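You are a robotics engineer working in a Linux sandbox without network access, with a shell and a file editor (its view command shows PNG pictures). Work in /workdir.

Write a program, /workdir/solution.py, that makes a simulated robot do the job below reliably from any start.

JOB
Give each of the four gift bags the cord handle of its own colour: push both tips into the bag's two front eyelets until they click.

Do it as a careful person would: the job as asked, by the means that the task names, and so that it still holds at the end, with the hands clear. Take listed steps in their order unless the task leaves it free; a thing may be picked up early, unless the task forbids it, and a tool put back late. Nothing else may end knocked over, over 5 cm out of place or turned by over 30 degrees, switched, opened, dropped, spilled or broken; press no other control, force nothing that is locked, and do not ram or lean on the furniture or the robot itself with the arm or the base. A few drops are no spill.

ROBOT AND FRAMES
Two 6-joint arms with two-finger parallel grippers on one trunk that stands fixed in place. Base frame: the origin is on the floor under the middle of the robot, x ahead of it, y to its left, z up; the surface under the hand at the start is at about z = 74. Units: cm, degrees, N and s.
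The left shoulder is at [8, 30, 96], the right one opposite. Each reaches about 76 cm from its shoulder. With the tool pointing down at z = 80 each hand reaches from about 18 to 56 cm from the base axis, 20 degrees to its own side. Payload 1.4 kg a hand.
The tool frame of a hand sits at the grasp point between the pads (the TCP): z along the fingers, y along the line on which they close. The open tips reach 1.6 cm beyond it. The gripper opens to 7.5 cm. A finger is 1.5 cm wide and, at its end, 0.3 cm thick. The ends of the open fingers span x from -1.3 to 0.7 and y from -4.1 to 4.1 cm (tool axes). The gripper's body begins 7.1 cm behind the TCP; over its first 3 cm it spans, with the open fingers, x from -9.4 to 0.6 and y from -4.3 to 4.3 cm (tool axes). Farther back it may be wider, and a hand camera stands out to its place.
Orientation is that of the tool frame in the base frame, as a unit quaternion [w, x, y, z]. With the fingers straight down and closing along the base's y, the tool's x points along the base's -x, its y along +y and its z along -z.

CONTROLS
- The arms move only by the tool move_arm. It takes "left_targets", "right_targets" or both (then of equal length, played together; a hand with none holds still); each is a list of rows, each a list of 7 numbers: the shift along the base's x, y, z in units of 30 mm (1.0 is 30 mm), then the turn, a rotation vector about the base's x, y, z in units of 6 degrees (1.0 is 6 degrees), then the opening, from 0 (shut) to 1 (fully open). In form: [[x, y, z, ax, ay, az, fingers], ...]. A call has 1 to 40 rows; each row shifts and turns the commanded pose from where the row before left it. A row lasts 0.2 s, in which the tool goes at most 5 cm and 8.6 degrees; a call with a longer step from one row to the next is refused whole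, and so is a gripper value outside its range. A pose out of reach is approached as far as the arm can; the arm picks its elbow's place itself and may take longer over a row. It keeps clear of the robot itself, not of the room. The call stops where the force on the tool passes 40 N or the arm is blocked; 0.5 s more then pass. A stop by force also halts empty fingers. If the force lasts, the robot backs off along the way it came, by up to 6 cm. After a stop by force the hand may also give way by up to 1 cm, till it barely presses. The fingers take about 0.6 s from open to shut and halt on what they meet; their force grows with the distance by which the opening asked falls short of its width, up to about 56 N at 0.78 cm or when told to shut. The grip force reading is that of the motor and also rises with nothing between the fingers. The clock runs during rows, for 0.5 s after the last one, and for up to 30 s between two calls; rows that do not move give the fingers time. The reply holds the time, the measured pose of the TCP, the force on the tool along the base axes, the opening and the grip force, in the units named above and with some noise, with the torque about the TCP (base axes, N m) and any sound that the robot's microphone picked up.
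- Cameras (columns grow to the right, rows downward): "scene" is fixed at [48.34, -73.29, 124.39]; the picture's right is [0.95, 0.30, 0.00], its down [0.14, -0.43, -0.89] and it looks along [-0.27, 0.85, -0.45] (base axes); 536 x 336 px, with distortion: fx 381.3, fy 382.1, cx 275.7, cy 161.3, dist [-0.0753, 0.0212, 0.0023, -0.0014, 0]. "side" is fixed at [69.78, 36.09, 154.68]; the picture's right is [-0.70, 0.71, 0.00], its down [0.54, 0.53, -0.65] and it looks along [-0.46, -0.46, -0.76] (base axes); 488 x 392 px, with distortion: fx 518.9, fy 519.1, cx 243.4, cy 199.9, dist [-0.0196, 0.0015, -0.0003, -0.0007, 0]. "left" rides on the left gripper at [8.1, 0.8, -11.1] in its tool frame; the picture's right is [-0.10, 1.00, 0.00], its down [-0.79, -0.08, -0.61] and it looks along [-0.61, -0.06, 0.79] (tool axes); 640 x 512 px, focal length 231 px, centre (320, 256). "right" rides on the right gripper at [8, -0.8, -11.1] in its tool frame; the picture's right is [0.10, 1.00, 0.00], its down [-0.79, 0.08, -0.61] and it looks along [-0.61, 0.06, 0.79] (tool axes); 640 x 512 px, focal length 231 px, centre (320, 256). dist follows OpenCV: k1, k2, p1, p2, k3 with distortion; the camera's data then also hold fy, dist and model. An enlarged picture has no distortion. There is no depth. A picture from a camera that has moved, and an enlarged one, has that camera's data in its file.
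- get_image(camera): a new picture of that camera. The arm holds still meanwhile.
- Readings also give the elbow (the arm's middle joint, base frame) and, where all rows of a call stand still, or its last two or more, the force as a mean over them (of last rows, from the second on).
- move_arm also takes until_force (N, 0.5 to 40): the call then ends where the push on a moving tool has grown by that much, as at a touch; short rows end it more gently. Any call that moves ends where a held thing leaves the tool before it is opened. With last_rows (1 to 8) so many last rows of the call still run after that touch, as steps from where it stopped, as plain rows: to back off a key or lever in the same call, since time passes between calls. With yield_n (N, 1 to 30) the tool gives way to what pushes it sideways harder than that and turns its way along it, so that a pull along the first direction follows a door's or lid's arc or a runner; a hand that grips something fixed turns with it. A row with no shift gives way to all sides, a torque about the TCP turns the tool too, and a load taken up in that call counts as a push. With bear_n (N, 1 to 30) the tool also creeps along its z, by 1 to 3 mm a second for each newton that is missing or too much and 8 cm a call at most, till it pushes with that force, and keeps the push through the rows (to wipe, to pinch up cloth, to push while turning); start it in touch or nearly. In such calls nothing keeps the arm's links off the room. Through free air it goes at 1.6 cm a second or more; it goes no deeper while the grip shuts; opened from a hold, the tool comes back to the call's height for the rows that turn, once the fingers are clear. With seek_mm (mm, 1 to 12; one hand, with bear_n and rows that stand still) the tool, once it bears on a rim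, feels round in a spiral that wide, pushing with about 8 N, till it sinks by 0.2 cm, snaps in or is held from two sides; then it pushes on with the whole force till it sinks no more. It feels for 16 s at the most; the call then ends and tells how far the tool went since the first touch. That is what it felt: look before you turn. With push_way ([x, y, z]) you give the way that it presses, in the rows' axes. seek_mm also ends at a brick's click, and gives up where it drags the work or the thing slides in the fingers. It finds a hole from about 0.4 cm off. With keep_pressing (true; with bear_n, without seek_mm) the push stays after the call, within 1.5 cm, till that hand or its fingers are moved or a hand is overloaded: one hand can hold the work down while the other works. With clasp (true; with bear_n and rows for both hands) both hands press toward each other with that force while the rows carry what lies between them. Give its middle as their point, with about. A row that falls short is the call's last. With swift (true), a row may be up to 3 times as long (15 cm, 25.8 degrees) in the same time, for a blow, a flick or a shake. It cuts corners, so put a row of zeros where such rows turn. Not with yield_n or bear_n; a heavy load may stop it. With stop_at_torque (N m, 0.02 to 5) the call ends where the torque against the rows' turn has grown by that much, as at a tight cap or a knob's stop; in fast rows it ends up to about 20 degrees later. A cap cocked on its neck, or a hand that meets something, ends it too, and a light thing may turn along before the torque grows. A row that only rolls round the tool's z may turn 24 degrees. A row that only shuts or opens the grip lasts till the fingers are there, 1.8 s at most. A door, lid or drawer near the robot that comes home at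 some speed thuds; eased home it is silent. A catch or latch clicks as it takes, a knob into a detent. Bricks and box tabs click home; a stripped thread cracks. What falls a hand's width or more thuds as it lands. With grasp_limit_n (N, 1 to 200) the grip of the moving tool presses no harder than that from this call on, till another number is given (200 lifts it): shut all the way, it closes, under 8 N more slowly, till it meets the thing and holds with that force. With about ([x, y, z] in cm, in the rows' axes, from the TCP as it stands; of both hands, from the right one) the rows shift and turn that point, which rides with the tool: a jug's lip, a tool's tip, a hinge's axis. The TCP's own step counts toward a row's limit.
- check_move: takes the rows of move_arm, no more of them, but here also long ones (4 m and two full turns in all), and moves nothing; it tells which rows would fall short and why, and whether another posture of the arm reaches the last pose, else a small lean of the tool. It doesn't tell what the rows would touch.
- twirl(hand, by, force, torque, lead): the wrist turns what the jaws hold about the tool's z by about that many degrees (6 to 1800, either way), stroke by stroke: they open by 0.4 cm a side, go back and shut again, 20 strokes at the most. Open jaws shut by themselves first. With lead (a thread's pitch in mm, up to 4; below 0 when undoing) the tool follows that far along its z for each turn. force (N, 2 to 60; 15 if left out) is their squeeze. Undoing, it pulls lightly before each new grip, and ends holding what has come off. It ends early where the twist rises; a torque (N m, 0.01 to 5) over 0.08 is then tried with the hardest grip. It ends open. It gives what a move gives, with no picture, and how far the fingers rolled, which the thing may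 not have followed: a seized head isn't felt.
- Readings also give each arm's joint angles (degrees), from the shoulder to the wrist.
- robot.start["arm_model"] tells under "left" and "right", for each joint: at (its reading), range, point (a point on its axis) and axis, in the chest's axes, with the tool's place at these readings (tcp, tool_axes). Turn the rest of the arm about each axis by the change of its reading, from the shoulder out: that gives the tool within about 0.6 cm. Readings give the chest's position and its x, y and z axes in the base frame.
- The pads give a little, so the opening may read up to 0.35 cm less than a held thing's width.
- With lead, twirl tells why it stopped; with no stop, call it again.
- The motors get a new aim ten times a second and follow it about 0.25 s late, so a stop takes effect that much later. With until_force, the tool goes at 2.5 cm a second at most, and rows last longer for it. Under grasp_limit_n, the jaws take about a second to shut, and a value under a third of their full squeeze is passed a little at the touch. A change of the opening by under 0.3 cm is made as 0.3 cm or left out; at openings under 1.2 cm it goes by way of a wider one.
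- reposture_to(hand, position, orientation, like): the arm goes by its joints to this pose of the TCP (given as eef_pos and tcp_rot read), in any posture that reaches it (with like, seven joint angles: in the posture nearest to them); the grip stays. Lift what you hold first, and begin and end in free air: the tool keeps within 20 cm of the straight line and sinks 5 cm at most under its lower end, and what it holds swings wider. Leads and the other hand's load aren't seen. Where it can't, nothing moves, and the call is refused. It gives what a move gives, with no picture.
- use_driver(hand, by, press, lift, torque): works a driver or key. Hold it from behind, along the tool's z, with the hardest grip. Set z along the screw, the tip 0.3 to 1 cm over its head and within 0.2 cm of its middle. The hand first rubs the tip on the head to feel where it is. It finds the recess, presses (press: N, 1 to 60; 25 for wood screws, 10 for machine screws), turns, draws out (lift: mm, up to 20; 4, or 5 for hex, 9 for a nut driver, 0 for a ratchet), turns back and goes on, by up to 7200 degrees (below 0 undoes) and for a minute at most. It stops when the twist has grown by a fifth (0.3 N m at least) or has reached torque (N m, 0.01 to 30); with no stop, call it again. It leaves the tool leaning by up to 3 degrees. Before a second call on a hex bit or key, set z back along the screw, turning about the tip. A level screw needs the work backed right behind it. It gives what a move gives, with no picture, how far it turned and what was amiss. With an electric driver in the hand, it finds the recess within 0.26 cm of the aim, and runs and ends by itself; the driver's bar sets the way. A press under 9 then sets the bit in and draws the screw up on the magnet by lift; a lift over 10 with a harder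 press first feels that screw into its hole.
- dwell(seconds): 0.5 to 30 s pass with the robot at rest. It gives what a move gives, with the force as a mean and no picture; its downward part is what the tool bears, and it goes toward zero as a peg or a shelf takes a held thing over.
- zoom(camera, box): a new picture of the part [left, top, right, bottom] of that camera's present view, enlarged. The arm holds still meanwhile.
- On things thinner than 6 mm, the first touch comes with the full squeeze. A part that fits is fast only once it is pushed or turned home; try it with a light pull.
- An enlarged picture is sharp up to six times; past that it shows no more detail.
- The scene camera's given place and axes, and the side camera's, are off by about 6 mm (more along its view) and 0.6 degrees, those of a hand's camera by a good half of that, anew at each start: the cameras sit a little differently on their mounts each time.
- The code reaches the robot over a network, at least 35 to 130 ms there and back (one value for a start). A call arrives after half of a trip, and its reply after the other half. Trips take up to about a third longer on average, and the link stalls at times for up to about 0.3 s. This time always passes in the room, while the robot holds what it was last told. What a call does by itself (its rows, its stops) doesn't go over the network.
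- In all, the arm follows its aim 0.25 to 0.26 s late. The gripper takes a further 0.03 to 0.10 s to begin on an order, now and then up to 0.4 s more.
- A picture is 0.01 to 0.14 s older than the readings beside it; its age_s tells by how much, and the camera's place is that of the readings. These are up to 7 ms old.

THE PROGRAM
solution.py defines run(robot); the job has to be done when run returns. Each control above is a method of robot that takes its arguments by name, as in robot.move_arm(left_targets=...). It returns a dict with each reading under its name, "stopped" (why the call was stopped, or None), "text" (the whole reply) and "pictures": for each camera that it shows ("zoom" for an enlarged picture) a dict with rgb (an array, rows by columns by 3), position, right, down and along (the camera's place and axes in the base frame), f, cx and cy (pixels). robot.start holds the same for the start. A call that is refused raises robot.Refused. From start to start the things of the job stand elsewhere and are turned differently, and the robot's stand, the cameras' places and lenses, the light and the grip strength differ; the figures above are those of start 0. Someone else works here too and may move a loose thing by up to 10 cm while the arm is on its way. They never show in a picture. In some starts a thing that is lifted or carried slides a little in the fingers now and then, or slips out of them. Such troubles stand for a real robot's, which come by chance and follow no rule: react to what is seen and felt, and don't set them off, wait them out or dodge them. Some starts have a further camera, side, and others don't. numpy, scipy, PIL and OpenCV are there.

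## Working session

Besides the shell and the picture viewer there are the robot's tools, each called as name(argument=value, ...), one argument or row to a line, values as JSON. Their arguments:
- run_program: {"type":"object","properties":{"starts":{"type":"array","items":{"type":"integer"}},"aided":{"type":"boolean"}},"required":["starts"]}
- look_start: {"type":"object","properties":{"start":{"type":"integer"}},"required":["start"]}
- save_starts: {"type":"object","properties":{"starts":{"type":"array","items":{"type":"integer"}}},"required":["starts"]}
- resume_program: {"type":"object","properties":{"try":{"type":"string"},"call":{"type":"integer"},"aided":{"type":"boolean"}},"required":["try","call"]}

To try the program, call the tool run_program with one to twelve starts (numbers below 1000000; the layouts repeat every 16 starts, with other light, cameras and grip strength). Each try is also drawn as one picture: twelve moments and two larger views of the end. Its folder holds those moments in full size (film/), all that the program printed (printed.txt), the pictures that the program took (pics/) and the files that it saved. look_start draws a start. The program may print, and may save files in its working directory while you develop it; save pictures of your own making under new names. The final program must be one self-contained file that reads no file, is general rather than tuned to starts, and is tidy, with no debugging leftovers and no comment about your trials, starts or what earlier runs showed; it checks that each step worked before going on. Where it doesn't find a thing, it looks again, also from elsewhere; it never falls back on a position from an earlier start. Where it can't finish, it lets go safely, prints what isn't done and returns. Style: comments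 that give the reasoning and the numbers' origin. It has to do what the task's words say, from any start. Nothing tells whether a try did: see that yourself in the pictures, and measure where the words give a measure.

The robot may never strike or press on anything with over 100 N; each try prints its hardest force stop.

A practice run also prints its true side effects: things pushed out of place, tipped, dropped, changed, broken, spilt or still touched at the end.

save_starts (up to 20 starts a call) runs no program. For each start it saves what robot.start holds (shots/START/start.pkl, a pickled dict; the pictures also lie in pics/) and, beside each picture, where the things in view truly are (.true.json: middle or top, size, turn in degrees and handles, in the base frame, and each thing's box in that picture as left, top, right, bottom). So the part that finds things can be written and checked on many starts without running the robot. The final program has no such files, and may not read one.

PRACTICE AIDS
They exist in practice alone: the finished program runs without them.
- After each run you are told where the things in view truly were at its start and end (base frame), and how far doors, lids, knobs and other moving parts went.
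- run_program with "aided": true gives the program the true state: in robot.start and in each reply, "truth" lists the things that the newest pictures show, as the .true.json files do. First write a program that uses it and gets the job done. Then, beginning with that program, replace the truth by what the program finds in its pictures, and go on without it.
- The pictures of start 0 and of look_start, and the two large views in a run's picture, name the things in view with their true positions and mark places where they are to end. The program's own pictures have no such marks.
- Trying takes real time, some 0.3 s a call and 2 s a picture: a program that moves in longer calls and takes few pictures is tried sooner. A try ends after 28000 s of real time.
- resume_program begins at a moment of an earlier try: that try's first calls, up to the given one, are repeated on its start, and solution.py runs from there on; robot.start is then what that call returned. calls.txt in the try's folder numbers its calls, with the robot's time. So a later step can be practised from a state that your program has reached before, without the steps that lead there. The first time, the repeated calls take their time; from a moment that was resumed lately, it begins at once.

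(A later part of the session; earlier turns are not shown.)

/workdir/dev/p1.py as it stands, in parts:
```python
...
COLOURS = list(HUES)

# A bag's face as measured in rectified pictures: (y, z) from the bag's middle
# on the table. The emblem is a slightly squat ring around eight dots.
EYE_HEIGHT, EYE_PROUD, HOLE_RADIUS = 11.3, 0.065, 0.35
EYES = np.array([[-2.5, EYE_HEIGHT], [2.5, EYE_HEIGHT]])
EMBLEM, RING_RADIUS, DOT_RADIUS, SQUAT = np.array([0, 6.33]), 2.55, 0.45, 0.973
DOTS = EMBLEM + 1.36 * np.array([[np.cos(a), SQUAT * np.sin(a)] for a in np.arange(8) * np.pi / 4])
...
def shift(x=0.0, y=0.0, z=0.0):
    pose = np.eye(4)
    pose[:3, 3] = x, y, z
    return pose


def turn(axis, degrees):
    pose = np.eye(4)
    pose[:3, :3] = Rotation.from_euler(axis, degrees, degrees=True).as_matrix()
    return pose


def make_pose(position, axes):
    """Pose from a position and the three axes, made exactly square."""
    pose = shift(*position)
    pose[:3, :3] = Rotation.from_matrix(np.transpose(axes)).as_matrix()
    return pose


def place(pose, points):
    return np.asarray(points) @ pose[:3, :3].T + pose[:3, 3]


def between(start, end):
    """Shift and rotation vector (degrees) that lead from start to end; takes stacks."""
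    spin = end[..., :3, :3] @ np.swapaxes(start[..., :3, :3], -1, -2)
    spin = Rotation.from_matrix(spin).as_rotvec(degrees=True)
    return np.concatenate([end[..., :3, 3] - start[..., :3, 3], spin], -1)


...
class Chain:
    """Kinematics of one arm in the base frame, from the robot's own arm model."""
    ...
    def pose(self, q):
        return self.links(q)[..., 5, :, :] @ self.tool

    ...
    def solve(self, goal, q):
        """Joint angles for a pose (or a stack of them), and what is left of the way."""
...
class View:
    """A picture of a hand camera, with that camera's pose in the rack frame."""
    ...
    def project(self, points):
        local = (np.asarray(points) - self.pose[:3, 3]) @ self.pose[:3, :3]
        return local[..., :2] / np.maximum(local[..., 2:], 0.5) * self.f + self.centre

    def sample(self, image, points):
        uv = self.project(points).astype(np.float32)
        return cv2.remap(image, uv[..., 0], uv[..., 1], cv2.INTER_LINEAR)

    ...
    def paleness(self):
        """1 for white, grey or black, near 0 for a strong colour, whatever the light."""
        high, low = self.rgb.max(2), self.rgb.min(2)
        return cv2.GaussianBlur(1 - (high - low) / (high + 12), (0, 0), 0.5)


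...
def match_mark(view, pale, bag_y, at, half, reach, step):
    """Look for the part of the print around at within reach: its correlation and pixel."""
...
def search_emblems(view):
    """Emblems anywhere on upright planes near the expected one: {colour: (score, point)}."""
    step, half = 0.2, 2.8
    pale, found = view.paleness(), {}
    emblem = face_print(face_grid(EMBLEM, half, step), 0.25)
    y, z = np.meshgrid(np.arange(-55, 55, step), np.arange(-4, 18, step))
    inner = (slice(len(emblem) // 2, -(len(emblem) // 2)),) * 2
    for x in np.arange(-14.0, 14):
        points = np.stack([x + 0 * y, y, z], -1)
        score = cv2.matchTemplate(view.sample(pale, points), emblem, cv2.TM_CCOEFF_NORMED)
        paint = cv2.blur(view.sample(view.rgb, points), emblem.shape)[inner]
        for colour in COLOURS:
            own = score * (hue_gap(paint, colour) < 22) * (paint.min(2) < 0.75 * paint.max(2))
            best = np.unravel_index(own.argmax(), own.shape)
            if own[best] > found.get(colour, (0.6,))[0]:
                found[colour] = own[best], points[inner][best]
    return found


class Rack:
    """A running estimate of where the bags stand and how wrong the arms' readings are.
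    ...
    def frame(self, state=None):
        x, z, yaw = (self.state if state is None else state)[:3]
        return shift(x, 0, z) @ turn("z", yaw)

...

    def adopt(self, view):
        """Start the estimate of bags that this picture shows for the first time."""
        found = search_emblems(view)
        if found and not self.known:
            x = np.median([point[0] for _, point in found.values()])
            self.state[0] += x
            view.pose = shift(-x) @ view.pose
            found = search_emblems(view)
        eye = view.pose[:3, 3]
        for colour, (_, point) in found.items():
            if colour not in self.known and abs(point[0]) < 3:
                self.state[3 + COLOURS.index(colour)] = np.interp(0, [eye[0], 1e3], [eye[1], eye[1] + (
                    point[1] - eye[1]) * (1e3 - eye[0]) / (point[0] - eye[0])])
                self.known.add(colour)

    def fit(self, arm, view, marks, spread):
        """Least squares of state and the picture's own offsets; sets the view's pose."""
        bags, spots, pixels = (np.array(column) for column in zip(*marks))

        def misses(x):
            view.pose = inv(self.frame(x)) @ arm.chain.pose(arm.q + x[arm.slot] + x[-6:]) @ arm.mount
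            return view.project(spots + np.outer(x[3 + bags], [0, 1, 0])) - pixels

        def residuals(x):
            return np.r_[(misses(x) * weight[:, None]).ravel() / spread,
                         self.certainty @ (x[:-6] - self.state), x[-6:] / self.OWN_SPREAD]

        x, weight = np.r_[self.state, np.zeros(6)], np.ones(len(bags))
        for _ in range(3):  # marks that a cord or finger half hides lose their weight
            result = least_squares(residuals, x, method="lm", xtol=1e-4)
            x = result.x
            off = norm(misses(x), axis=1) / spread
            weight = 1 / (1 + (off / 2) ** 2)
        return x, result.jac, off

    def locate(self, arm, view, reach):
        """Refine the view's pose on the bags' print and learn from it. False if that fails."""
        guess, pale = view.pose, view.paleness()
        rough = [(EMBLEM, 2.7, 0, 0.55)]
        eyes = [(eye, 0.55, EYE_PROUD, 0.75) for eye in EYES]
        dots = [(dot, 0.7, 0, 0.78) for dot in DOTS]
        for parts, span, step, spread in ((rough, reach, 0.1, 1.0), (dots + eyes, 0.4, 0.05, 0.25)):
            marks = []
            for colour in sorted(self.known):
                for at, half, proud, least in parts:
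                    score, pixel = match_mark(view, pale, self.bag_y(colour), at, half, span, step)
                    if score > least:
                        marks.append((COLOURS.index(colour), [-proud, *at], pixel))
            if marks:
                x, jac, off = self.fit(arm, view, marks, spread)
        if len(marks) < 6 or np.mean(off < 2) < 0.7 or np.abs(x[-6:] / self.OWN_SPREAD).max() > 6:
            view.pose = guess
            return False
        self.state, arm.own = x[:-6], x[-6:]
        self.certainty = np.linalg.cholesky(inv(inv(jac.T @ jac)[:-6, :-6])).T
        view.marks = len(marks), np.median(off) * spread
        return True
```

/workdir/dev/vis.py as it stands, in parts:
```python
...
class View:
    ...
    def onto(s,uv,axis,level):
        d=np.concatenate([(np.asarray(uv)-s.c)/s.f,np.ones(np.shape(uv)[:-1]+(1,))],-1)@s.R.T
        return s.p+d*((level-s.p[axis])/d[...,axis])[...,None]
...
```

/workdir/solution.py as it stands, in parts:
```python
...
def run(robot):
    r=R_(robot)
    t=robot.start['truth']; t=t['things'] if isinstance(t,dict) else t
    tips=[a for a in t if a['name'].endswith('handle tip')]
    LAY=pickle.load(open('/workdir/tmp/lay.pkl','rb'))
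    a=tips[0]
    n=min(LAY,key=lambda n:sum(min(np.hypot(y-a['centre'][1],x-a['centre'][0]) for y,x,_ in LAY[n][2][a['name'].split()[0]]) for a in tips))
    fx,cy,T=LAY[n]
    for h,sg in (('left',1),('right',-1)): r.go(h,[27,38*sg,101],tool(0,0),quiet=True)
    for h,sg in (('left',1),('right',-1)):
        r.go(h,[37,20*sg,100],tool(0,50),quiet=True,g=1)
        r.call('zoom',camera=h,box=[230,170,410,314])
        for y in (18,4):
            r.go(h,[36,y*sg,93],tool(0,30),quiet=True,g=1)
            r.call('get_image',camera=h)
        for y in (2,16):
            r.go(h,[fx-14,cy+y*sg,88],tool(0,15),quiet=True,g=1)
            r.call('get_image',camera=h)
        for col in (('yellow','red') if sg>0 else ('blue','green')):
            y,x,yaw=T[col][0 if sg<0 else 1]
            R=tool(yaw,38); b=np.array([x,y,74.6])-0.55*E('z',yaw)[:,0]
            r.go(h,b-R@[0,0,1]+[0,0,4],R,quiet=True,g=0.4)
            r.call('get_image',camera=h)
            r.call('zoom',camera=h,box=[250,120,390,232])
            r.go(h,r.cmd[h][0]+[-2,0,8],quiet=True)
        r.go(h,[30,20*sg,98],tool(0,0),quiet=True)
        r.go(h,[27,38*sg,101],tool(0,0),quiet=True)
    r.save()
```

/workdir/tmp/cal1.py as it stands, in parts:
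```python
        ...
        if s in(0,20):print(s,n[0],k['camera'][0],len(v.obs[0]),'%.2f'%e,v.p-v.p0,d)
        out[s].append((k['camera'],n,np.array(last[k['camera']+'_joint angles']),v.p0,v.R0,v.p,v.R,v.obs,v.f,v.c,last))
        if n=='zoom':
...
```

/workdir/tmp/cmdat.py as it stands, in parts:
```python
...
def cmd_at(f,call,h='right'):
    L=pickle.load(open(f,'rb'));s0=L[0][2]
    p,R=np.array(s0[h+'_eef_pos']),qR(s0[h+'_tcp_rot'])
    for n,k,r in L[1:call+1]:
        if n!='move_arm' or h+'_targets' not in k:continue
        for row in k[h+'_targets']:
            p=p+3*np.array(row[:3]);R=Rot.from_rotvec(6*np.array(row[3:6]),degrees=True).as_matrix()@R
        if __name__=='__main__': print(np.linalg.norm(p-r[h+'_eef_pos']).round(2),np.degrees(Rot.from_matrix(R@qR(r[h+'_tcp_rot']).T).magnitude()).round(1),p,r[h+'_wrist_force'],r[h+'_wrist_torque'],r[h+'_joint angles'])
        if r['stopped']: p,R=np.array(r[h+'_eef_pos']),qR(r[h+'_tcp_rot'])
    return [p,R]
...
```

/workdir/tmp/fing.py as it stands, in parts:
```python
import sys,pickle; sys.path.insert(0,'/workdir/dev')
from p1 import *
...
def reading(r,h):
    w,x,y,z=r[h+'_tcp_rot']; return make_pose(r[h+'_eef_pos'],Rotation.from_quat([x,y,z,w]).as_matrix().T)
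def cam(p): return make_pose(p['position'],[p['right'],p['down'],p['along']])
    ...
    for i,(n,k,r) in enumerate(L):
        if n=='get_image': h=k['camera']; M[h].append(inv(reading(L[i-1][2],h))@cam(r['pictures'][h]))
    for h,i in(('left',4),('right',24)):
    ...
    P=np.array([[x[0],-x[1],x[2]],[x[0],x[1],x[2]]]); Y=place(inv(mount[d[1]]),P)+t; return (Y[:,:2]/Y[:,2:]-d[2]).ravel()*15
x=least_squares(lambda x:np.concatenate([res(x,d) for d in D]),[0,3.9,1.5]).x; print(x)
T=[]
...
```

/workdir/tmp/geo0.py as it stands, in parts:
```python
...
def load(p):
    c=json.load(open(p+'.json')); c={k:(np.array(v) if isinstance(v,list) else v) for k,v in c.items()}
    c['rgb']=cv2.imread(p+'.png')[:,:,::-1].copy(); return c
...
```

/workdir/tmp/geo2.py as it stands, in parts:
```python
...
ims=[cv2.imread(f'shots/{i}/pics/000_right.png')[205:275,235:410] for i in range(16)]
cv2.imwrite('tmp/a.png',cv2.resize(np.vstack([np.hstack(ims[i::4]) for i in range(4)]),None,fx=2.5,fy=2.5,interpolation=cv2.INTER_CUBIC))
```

```bash
cd /workdir && sed -i 's/x=least_squares(lambda x:np.concatenate(\[res(x,d) for d in D\]),\[0,3.9,1.5\]).x; print(x)/x=least_squares(lambda x:np.r_[np.concatenate([res(x,d) for d in D]),100*(x[1]-3.92)],[0,3.9,1.5]).x; print(x)/' tmp/fing.py && python3 tmp/fing.py | sed -n 9,12p
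cat > dev/off.py <<'E'
import sys,pickle,time; sys.path.insert(0,'/workdir/dev')
from p1 import *
np.set_printoptions(precision=2,suppress=True,linewidth=200)
LAY=pickle.load(open('/workdir/tmp/lay.pkl','rb'))
def reading(r,h):
    w,x,y,z=r[h+'_tcp_rot']; return make_pose(r[h+'_eef_pos'],Rotation.from_quat([x,y,z,w]).as_matrix().T)
def cam(p): return make_pose(p['position'],[p['right'],p['down'],p['along']])
class A: pass
def fingers(pic,mount):
    v=View(pic); g=cv2.GaussianBlur(v.rgb.mean(2),(0,0),1).astype(np.uint8)
    m=cv2.threshold(g,0,1,cv2.THRESH_BINARY_INV+cv2.THRESH_OTSU)[1]
    n,lab=cv2.connectedComponents(m); o=[]
    for u in (40,590):
        vv,uu=np.nonzero(lab==lab[480,u]); t=vv<vv.min()+8; o.append([uu[t].mean(),vv.min()-.5])
    P=np.array([[.55,-3.92,1.58],[.55,3.92,1.58]])
    def res(t):
        v.pose=shift(*t)@mount; return (v.project(P)-o).ravel()
    return shift(*least_squares(res,np.zeros(3)).x)@mount
def replay(s):
    L=pickle.load(open(f'/workdir/runs/013_start{s}/log.pkl','rb')); s0=L[0][2]
    rack=Rack(); arms={}
    for h,sl,i in(('left',slice(7,13),4),('right',slice(13,19),24)):
        a=A(); a.chain=Chain(s0,h); a.slot=sl; a.own=np.zeros(6); a.nom=inv(reading(s0,h))@cam(s0['pictures'][h]); a.q=a.chain.zero
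        a.mount=fingers(L[i][2]['pictures']['zoom'],a.nom); a.n=0; arms[h]=a
    out=[]
    for i,(n,k,r) in enumerate(L):
        if n=='get_image':
            h=k['camera'];a=arms[h];pic=r['pictures'][h];t=time.time()
            a.q,e=a.chain.solve(cam(pic)@inv(a.nom),np.array(L[i-1][2][h+'_joint angles'])[a.chain.used])
            v=View(pic,inv(rack.frame())@a.chain.pose(a.q+rack.state[a.slot]+a.own)@a.mount); g=v.pose
            if len(rack.known)<4: rack.adopt(v)
            ok=rack.locate(a,v,4 if a.n<1 else 1.5); a.n+=ok
            v.info=(s,i,h,ok,getattr(v,'marks',None),between(g@inv(a.mount),v.pose@inv(a.mount)),a.own,round(time.time()-t,2))
            out.append(v); last=v
        elif n=='zoom' and i not in(4,24):
            z=View(r['pictures']['zoom'],last.pose); z.info=(s,i,h,'zoom'); out.append(z)
    return rack,out
if __name__=='__main__':
    for s in map(int,sys.argv[1:]):
        rack,out=replay(s)
        for v in out:
            if v.info[3]!='zoom': print(*v.info)
        print(LAY[s][:2],rack.state)
E
python3 dev/off.py 1 7 12
```

```text
[0.529 3.92  1.616]
1 left [-0.339 -0.044  0.223] [-0.001 -0.011  0.001  0.011] 7.5
1 right [-0.119 -0.185  0.03 ] [ 0.002 -0.018 -0.002  0.019] 7.5
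2 left [-0.087  0.277  0.191] [-0.001 -0.013  0.001  0.012] 7.5
1 6 left True (25, np.float64(0.08409254236210778)) [ 2.63  0.28  0.34  0.62 -2.5   1.09] [-0.   -0.   -0.   -0.04  0.05 -0.01] 1.26
1 8 left True (38, np.float64(0.0732842512524724)) [-0.13 -0.09 -0.11  0.29  0.01  0.02] [ 0.02  0.02  0.02  0.03  0.09 -0.03] 0.68
1 10 left True (28, np.float64(0.09598924068496634)) [ 0.13  0.15 -0.07  0.5  -0.26  0.33] [-0.    0.1  -0.    0.06  0.42  0.08] 0.1
1 12 left True (27, np.float64(0.10630119529837974)) [-0.04 -0.16  0.1  -0.32 -0.18 -0.17] [ 0.15 -0.03 -0.05 -0.01  0.18  0.11] 0.09
1 14 left True (22, np.float64(0.07063221114954782)) [ 0.04  0.19 -0.08 -0.11  0.35 -0.1 ] [-0.14  0.03  0.04 -0.1  -0.2  -0.18] 0.09
1 18 left True (16, np.float64(0.08467366988423516)) [-0.19  0.07 -0.2   0.44  0.16  0.04] [ 0.08  0.17  0.05  0.12  0.07 -0.05] 0.09
1 26 right True (37, np.float64(0.04719236260306739)) [ 0.81  0.18  0.39  1.53 -1.17 -2.55] [-0.    0.   -0.01 -0.02  0.01  0.08] 0.1
1 28 right True (38, np.float64(0.052047011485448644)) [-0.06 -0.1   0.   -0.03 -0.01  0.18] [ 0.   -0.02  0.05 -0.04 -0.03 -0.04] 0.09
1 30 right True (32, np.float64(0.052038392452997954)) [-0.06  0.11  0.05 -0.21 -0.26  0.05] [ 0.19 -0.02 -0.03  0.04  0.21  0.08] 0.09
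1 32 right True (30, np.float64(0.04311082862652779)) [-0.   -0.02  0.04  0.25  0.03 -0.13] [ 0.14 -0.04 -0.07  0.05 -0.01  0.19] 0.09
1 34 right True (32, np.float64(0.06829099324862081)) [-0.16 -0.07  0.05  0.1  -0.01 -0.07] [ 0.04 -0.08  0.04 -0.02 -0.1   0.18] 0.09
1 38 right True (32, np.float64(0.06408266296688356)) [ 0.16 -0.26 -0.2  -0.38  0.11  0.12] [-0.22  0.15  0.11 -0.24 -0.11 -0.28] 0.09
(47.0, -4.0) [ 47.77  74.04  -0.31  14.9    2.28 -22.92 -10.32   0.74  -0.14   0.12  -1.44   2.39   0.64  -0.22  -0.38   0.32  -1.06   0.53   2.79]
7 6 left True (10, np.float64(0.05078484835547239)) [ 2.62 -0.33  0.23  0.05 -1.13 -1.64] [ 0.01 -0.   -0.   -0.02  0.01 -0.02] 1.26
7 8 left True (10, np.float64(0.04826011183146345)) [ 0.32  0.02 -0.23  0.2   0.5  -0.38] [-0.02  0.08  0.04 -0.07 -0.01 -0.1 ] 0.1
7 10 left True (10, np.float64(0.05011099953535254)) [ 0.2   0.13  0.02  0.21 -0.18  0.31] [-0.06  0.04  0.01 -0.02  0.21 -0.05] 0.09
7 12 left True (9, np.float64(0.06624983474342892)) [-0.09 -0.12  0.07 -0.26 -0.05 -0.24] [ 0.1  -0.04 -0.05 -0.   -0.03 -0.05] 0.09
7 14 left False None [0. 0. 0. 0. 0. 0.] [ 0.1  -0.04 -0.05 -0.   -0.03 -0.05] 0.09
7 18 left True (10, np.float64(0.037982095893795864)) [ 0.11  0.17 -0.24  0.22  0.36 -0.04] [-0.06  0.09  0.05 -0.08 -0.12 -0.18] 0.09
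7 26 right True (8, np.float64(0.20472124368242628)) [ 0.39 -0.29 -0.61  1.03 -0.7  -2.81] [-0.01  0.01  0.01 -0.06  0.    0.05] 0.1
7 28 right True (18, np.float64(0.06961596490892025)) [ 0.09 -0.82  0.29 -0.8   0.33  0.09] [-0.04 -0.02  0.02  0.13  0.14 -0.08] 0.09
7 30 right True (13, np.float64(0.11437430219662827)) [ 0.11 -0.14  0.08 -0.27 -0.18  0.09] [-0.    0.   -0.04  0.03  0.23 -0.14] 0.09
7 32 right True (9, np.float64(0.08695801090092034)) [ 0.07  0.16  0.05  0.59  0.09 -0.43] [-0.08 -0.01 -0.05 -0.05 -0.15  0.2 ] 0.09
7 34 right True (18, np.float64(0.11522694892660953)) [ 0.14  0.03 -0.03  0.47  0.46 -0.02] [ 0.03 -0.   -0.07 -0.01 -0.23  0.33] 0.1
7 38 right True (9, np.float64(0.06063343580327201)) [ 0.09 -0.22 -0.22 -1.03  0.06 -0.09] [-0.09  0.2   0.05  0.04  0.33 -0.03] 0.09
(47.0, -4.0) [ 47.35  74.24  -1.11  14.11   2.8  -20.67 -11.07   0.54   0.3   -0.82  -0.72  -0.74  -2.55  -1.35  -0.6    0.77   0.41   0.63   2.57]
12 6 left True (6, np.float64(0.08775217759391411)) [ 2.67  0.76 -0.74  0.35  2.06  3.26] [-0.01  0.01  0.01  0.03  0.    0.04] 1.27
12 8 left True (10, np.float64(0.0567349177512874)) [-0.25  0.21  0.02  0.41  0.47  0.42] [ 0.01  0.    0.07  0.24 -0.04  0.01] 0.09
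12 10 left True (10, np.float64(0.05368285725118284)) [ 0.27 -0.1   0.09  0.26 -0.17 -0.09] [ 0.05  0.01 -0.05  0.03  0.1  -0.1 ] 0.09
12 12 left False None [0. 0. 0. 0. 0. 0.] [ 0.05  0.01 -0.05  0.03  0.1  -0.1 ] 0.07
12 14 left True (9, np.float64(0.08161028966372284)) [ 0.72 -0.62  0.03 -1.2  -0.14 -0.41] [ 0.04 -0.04 -0.09 -0.11 -0.42  0.12] 0.09
12 18 left True (10, np.float64(0.04109392546045214)) [ 0.26  0.51 -0.1   0.83 -0.13  0.51] [-0.14  0.05  0.03  0.03  0.21 -0.03] 0.1
12 26 right True (10, np.float64(0.06766845896364054)) [-1.41  0.35 -0.13 -0.67 -0.23  0.25] [ 0.01 -0.01  0.01 -0.01  0.01 -0.02] 0.1
12 28 right True (10, np.float64(0.06740761783002322)) [-0.03  0.33 -0.23 -0.2  -0.01  0.2 ] [ 0.05  0.05  0.04 -0.03  0.07 -0.09] 0.09
12 30 right False None [0. 0. 0. 0. 0. 0.] [ 0.05  0.05  0.04 -0.03  0.07 -0.09] 0.07
12 32 right True (9, np.float64(0.06456032851934192)) [ 0.01  0.06 -0.03 -0.19 -0.05  0.06] [ 0.06  0.06  0.02 -0.02  0.12 -0.07] 0.09
12 34 right True (10, np.float64(0.0570128262907717)) [ 0.02  0.1  -0.02  0.14  0.14  0.19] [ 0.06  0.02 -0.    0.01 -0.1  -0.07] 0.09
12 38 right True (9, np.float64(0.0920169453915311)) [ 0.27 -0.28 -0.21 -0.54  0.06 -0.21] [-0.09  0.11  0.09  0.14  0.06 -0.06] 0.1
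(47.0, 11.0) [ 46.64  73.9    1.41  27.86  18.11 -10.79   3.1   -1.61   0.52   0.23   2.97   0.41   3.62   0.9    0.36   0.    -0.33   0.32  -1.39]
```

```bash
cd /workdir && python3 - <<'E'
s=open('dev/p1.py').read()
a=s.index('    def adopt(self, view):'); b=s.index('    def fit(self, arm, view, marks, spread):')
s=s[:a]+'''    def spot_bags(self, view):
        """First guesses for bags not yet known; returns the colours that this picture shows."""
        found = search_emblems(view)
        if found and not self.known:
            x = np.median([x for _, x, _ in found.values()])
            self.state[0] += x
            view.pose = shift(-x) @ view.pose
        for colour in set(found) - self.known:
            self.state[3 + COLOURS.index(colour)] = view.onto(found[colour][2], 0, 0)[1]
        return set(found)

'''+s[b:]
a=s.index('    def locate(self, arm, view, reach):')
s=s[:a]+'''    def locate(self, arm, view, reach):
        """Refine the view's pose on the bags' print and learn from it. False if that fails."""
        bags = self.known if len(self.known) == len(COLOURS) else self.known | self.spot_bags(view)
        guess, x, pale = view.pose, self.state, view.paleness()
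        # (middle, half size, height over the face, least correlation) of what is looked for
        emblem = [(EMBLEM, 2.7, 0, 0.55)]
        details = [(dot, 0.7, 0, 0.78) for dot in DOTS] + [(eye, 0.55, EYE_PROUD, 0.75) for eye in EYES]
        for parts, span, step, spread in [(emblem, reach, 0.1, 1.0)] + [(details, 0.4, 0.05, 0.25)] * 2:
            marks = []
            for bag in sorted(map(COLOURS.index, bags)):
                for at, half, proud, least in parts:
                    score, pixel = match_mark(view, pale, x[3 + bag], at, half, span, step)
                    if score > least:
                        marks.append((bag, [-proud, *at], pixel))
            if marks:
                x, jac, off = self.fit(arm, view, marks, spread)
        if len(marks) < 6 or np.mean(off < 2) < 0.7 or np.abs(x[-6:] / self.OWN_SPREAD).max() > 6:
            view.pose = guess
            return False
        self.state, arm.own = x[:-6], x[-6:]
        self.certainty = np.linalg.cholesky(inv(inv(jac.T @ jac)[:-6, :-6])).T
        counts = np.bincount([bag for bag, _, _ in marks])
        self.known |= {COLOURS[bag] for bag in np.flatnonzero(counts >= 6)}
        view.marks = len(marks), round(float(np.median(off) * spread), 2)
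        return True
'''
s=s.replace("found[colour] = own[best], points[inner][best]","found[colour] = own[best], x, view.project(points[inner][best])")
s=s.replace("{colour: (score, point)}","{colour: (score, x, pixel)}")
s=s.replace('''    def sample(self, image, points):''','''    def onto(self, pixel, axis, level):
        """Where the pixel's ray meets the plane on which that coordinate has this level."""
        ray = self.pose[:3, :3] @ np.append((pixel - self.centre) / self.f, 1)
        return self.pose[:3, 3] + ray * (level - self.pose[axis, 3]) / ray[axis]

    def sample(self, image, points):''')
open('dev/p1.py','w').write(s)
E
sed -i '/rack.adopt/d; s/\[.55,-3.92,1.58\],\[.55,3.92,1.58\]/[.53,-3.92,1.61],[.53,3.92,1.61]/' dev/off.py
python3 dev/off.py 1 2 3 4 6 7 9 11 12 14 | awk '/^\(/ || /False/ || $2==6 || $2==26 || $2==18 || $2==34'
```

```text
1 6 left True (28, 0.06) [ 2.55  0.28  0.35  0.63 -2.62  1.11] [-0.   -0.   -0.   -0.04  0.06 -0.01] 0.72
1 18 left True (16, 0.08) [-0.26  0.03 -0.25  0.44  0.22  0.02] [ 0.07  0.15  0.09  0.14  0.03 -0.04] 0.13
1 26 right True (37, 0.04) [ 0.82  0.19  0.41  1.54 -1.17 -2.6 ] [-0.    0.   -0.01 -0.02  0.01  0.08] 0.15
1 34 right True (32, 0.06) [-0.19 -0.08  0.06  0.07 -0.03 -0.07] [ 0.03 -0.09  0.07 -0.02 -0.09  0.18] 0.14
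(47.0, -4.0) [ 47.82  74.03  -0.36  14.89   2.27 -22.94 -10.34   0.73  -0.11   0.09  -1.46   2.39   0.6   -0.25  -0.35   0.28  -1.02   0.53   2.8 ]
2 6 left True (36, 0.05) [ 2.86  0.67 -0.32  1.04  0.54  1.96] [-0.01  0.    0.    0.01  0.03  0.01] 0.72
2 18 left True (28, 0.05) [ 0.16  0.29 -0.13  0.46 -0.07  0.  ] [-0.17  0.11  0.12 -0.15 -0.08 -0.29] 0.13
2 26 right True (37, 0.06) [-0.49 -0.03 -0.01  0.85  1.04 -2.17] [-0.    0.   -0.01  0.04 -0.01  0.06] 0.14
2 34 right True (28, 0.09) [-0.01 -0.02  0.17  0.24 -0.36 -0.01] [ 0.01 -0.17 -0.05 -0.09 -0.21  0.09] 0.13
(47.0, 1.0) [ 46.77  74.24   0.24  20.11   7.49 -17.71  -5.12  -0.03  -0.09  -0.     1.56   1.63   1.58  -0.53  -0.13   0.05   1.24  -0.33   1.9 ]
3 6 left True (35, 0.07) [-2.5  -0.13  0.05  0.21 -1.36 -0.83] [ 0.   -0.   -0.   -0.03  0.02 -0.02] 0.7
3 18 left True (12, 0.07) [ 0.63  0.65 -0.14  0.97 -0.35  0.73] [-0.36  0.19  0.03  0.07  0.25 -0.31] 0.14
3 26 right True (38, 0.09) [ 0.01 -0.23 -0.36  0.07  0.38  0.93] [-0.01  0.    0.01 -0.02 -0.03 -0.04] 0.14
3 34 right True (35, 0.1) [-0.06  0.1  -0.14 -0.01  0.49  0.59] [ 0.03  0.06 -0.1   0.2  -0.42 -0.07] 0.14
(52, 1) [ 52.49  73.97  -0.73  19.6    7.   -18.16  -5.59   0.    -0.2    0.66  -1.6    0.06  -1.65  -0.97   0.19   0.37  -0.29  -0.86  -1.22]
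4 6 left True (27, 0.07) [-2.19  0.78 -0.7   1.92  1.89  1.01] [-0.    0.01  0.01  0.03  0.03 -0.01] 0.71
4 18 left True (24, 0.08) [ 0.31  0.51 -0.32  1.04  0.15 -0.19] [-0.34  0.37  0.08 -0.38  0.04 -0.57] 0.77
4 26 right True (38, 0.08) [-0.88 -0.07 -0.07 -4.29  0.42  1.41] [ 0.02  0.   -0.    0.06  0.11 -0.03] 0.75
4 34 right True (8, 0.1) [-0.02  0.1  -0.09 -0.1   0.15  0.52] [ 0.21  0.05 -0.    0.02 -0.3  -0.11] 0.13
(52, 1) [ 51.25  74.1    0.22  20.14   7.53 -17.66  -5.08  -0.19   0.47   0.14   2.37   1.21   0.59   1.81   0.47  -0.34   1.92   3.31  -1.48]
6 6 left True (37, 0.07) [ 2.73  0.29 -0.48  0.33  1.56  0.77] [-0.    0.    0.01  0.02 -0.01  0.01] 0.73
6 18 left True (28, 0.07) [ 0.39  0.22  0.05  0.28 -0.51  0.34] [-0.27  0.09  0.04 -0.09  0.03 -0.28] 0.15
6 26 right True (20, 0.12) [-0.8  -0.35 -0.1  -2.48  0.72 -2.83] [ 0.01  0.01 -0.01  0.07  0.1   0.07] 0.15
6 34 right True (28, 0.14) [-0.04 -0.03  0.   -0.08  0.1  -0.03] [ 0.14  0.02 -0.06  0.15  0.06  0.08] 0.14
(47.0, 6.0) [ 46.34  74.19  -0.13  24.83  12.21 -12.98  -0.39  -0.2   -0.27   0.41   1.77  -0.16   0.66   0.96   0.12  -0.42   2.74   3.52   2.39]
7 6 left True (35, 0.06) [ 2.55 -0.37  0.24  0.11 -1.29 -1.93] [ 0.01 -0.   -0.   -0.02  0.01 -0.03] 0.73
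7 18 left True (35, 0.05) [ 0.11  0.3  -0.28  0.57  0.11  0.09] [-0.12  0.17  0.08 -0.11 -0.06 -0.19] 0.14
7 26 right True (37, 0.1) [ 0.63 -0.46 -0.16  0.6   0.18 -3.12] [-0.01  0.01 -0.01  0.    0.02  0.08] 0.14
7 34 right True (36, 0.09) [-0.03  0.04 -0.03  0.27  0.1   0.11] [ 0.04  0.   -0.03 -0.09 -0.35  0.22] 0.14
(47.0, -4.0) [ 47.59  74.18  -1.29  14.19   1.57 -23.6  -11.02   0.33   0.22  -0.58  -1.22  -0.78  -2.93  -1.26  -0.19   0.2    0.69   0.77   2.83]
9 6 left True (35, 0.05) [-2.34 -0.01  0.28  0.56 -1.95 -0.63] [ 0.   -0.   -0.   -0.03  0.04 -0.02] 0.73
9 18 left True (32, 0.06) [ 0.46  0.46 -0.22  0.67 -0.2   0.37] [-0.29  0.25  0.07 -0.22  0.22 -0.29] 0.15
9 26 right True (37, 0.06) [ 0.6  -0.88 -0.52  0.82  1.81 -1.25] [-0.02  0.01 -0.    0.02 -0.04  0.02] 0.14
9 34 right True (21, 0.06) [ 0.15 -0.07 -0.16  0.14  0.27  0.05] [-0.29  0.16 -0.04 -0.1  -0.3  -0.03] 0.14
(52.0, 1.0) [ 52.34  74.12  -1.35  19.03   6.42 -18.78  -6.18   1.14  -0.26   0.26  -1.72   0.94  -1.39  -1.87   0.22   0.18   1.43  -0.88   1.36]
11 6 left True (35, 0.09) [-2.21  0.72 -0.34  1.25 -0.09  2.29] [-0.01  0.    0.   -0.    0.05  0.01] 0.74
11 18 left True (34, 0.08) [ 0.27  0.15 -0.09  0.29 -0.02 -0.19] [-0.24  0.29  0.01 -0.33  0.1  -0.42] 0.16
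11 26 right True (38, 0.08) [-0.47  1.95  1.06  2.39 -3.92 -1.96] [ 0.02 -0.01 -0.   -0.09  0.03  0.08] 0.14
11 34 right True (14, 0.08) [-0.06  0.09 -0.01 -0.05 -0.    0.54] [ 0.21 -0.01  0.02 -0.11 -0.15 -0.17] 0.14
(52, 1) [ 52.64  74.34   1.73  21.69   9.09 -16.06  -3.49  -1.81  -0.73   0.83   0.84   2.23   1.43   2.36  -0.54  -0.23  -3.25   0.97   2.44]
12 6 left True (37, 0.07) [ 2.76  0.86 -0.65  0.2   2.56  3.89] [-0.02  0.01  0.01  0.04 -0.01  0.05] 0.71
12 18 left True (14, 0.04) [ 0.11  0.64 -0.17  1.19 -0.09  0.26] [-0.26  0.07  0.11  0.11  0.16 -0.21] 0.13
12 26 right True (27, 0.07) [-1.15  0.54  0.15 -0.69 -0.34  0.35] [ 0.01 -0.01  0.    0.01  0.02 -0.01] 0.15
12 34 right True (31, 0.05) [ 0.01 -0.03  0.03  0.15  0.09  0.4 ] [ 0.03 -0.03 -0.03 -0.01 -0.23 -0.24] 0.13
(47.0, 11.0) [46.69 74.14  1.29 30.83 18.22 -6.95  5.62 -1.64  0.05  0.32  3.03  0.52  3.64  1.14  0.32 -0.39  0.07  0.61 -0.99]
14 6 left True (35, 0.06) [-2.17  0.75 -0.35  3.03  1.16 -1.19] [ 0.    0.01  0.01  0.03  0.05 -0.05] 0.72
14 18 left True (33, 0.06) [ 0.35  0.46 -0.2   0.68  0.41  0.11] [-0.32  0.2   0.06 -0.09 -0.12 -0.38] 0.18
14 26 right True (38, 0.05) [-0.87  1.62  0.82  0.57 -2.22  0.55] [ 0.03 -0.01 -0.   -0.03  0.03  0.02] 0.15
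14 34 right True (16, 0.1) [-0.22 -0.12  0.1   0.1   0.05  0.19] [ 0.07 -0.25  0.13  0.11 -0.2  -0.  ] 0.14
(52.0, 1.0) [ 52.35  73.94   1.44  21.19   8.58 -16.61  -4.02  -1.14   0.86  -0.43   1.7    1.52  -1.82   1.84  -0.     0.04  -2.33   0.11  -0.43]
```

```bash
cd /workdir && cat > tmp/col.py <<'E'
import sys; sys.path.insert(0,'/workdir/dev')
from off import *
D=[]
for s in (1,2,3,4,6,7,9,11,12,14):
    rack,out=replay(s); fx,cy,T=LAY[s]; y0=rack.state[3:7].mean()
    tips={c:[shift(x-fx,y-cy+y0,0.6)@turn('z',yaw)@shift(-0.55) for y,x,yaw in T[c]] for c in T}
    for v in out: v.rgb=v.rgb.astype(np.uint8)
    D.append((s,rack.state,tips,out))
pickle.dump(D,open('tmp/views.pkl','wb'))
E
python3 tmp/col.py; cat > tmp/col2.py <<'E'
import sys; sys.path.insert(0,'/workdir/dev')
from off import *
D=pickle.load(open('tmp/views.pkl','rb'))
im=np.zeros((800,1400,3),np.uint8); rng=np.random.default_rng(0)
def plot(px,c,ox):
    hsv=cv2.cvtColor(px[None].astype(np.float32),cv2.COLOR_RGB2HSV)[0]
    for h,s,v in hsv:
        im[int(799-s*799),int(((h+40)%360)*4.5)%1400]=c
crops=[]
for s,st,tips,out in D:
    for k,v in enumerate(out):
        X=np.c_[rng.uniform(-20,-4,300),rng.uniform(-25,25,300)+st[3:7].mean(),np.zeros(300)]
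        def get(X):
            uv=np.round(v.project(X)).astype(int); ok=(uv[:,0]>0)&(uv[:,0]<640)&(uv[:,1]>0)&(uv[:,1]<(200 if v.f<300 else 400))
            return v.rgb[uv[ok,1],uv[ok,0]]
        p=get(X)
        if len(p): plot(p,(150,150,150),0)
        for c in tips:
            for t in tips[c]:
                p=get(place(t,np.c_[rng.uniform(-.5,.8,40),rng.uniform(-.3,.3,40),rng.uniform(-.3,.3,40)]))
                if len(p): plot(p,{'red':(0,0,255),'green':(0,255,0),'blue':(255,80,0),'yellow':(0,255,255)}[c],0)
        if k in(2,11):
            t=tips['red'][k>5]; u=np.round(v.project(t[:3,3])).astype(int)
            if 30<u[0]<610 and 30<u[1]<400:
                c=cv2.resize(v.rgb[u[1]-25:u[1]+25,u[0]-25:u[0]+25],None,fx=4,fy=4,interpolation=cv2.INTER_NEAREST)
                for P in ([0,0,0],[2.25,0,0]): cv2.circle(c,tuple(((v.project(place(t,P))-u+25.5)*4).astype(int)),2,(0,255,255),-1)
                crops.append(c)
for h in range(-40,270,10): cv2.putText(im,str(h),(int((h+40)*4.5),790),0,.4,(255,255,255))
im=np.vstack([im]+[np.hstack(crops[i:i+7])[:,:,::-1] for i in (0,7)])
cv2.imwrite('tmp/a.png',im)
E
python3 tmp/col2.py
```

```text
(no output)
```

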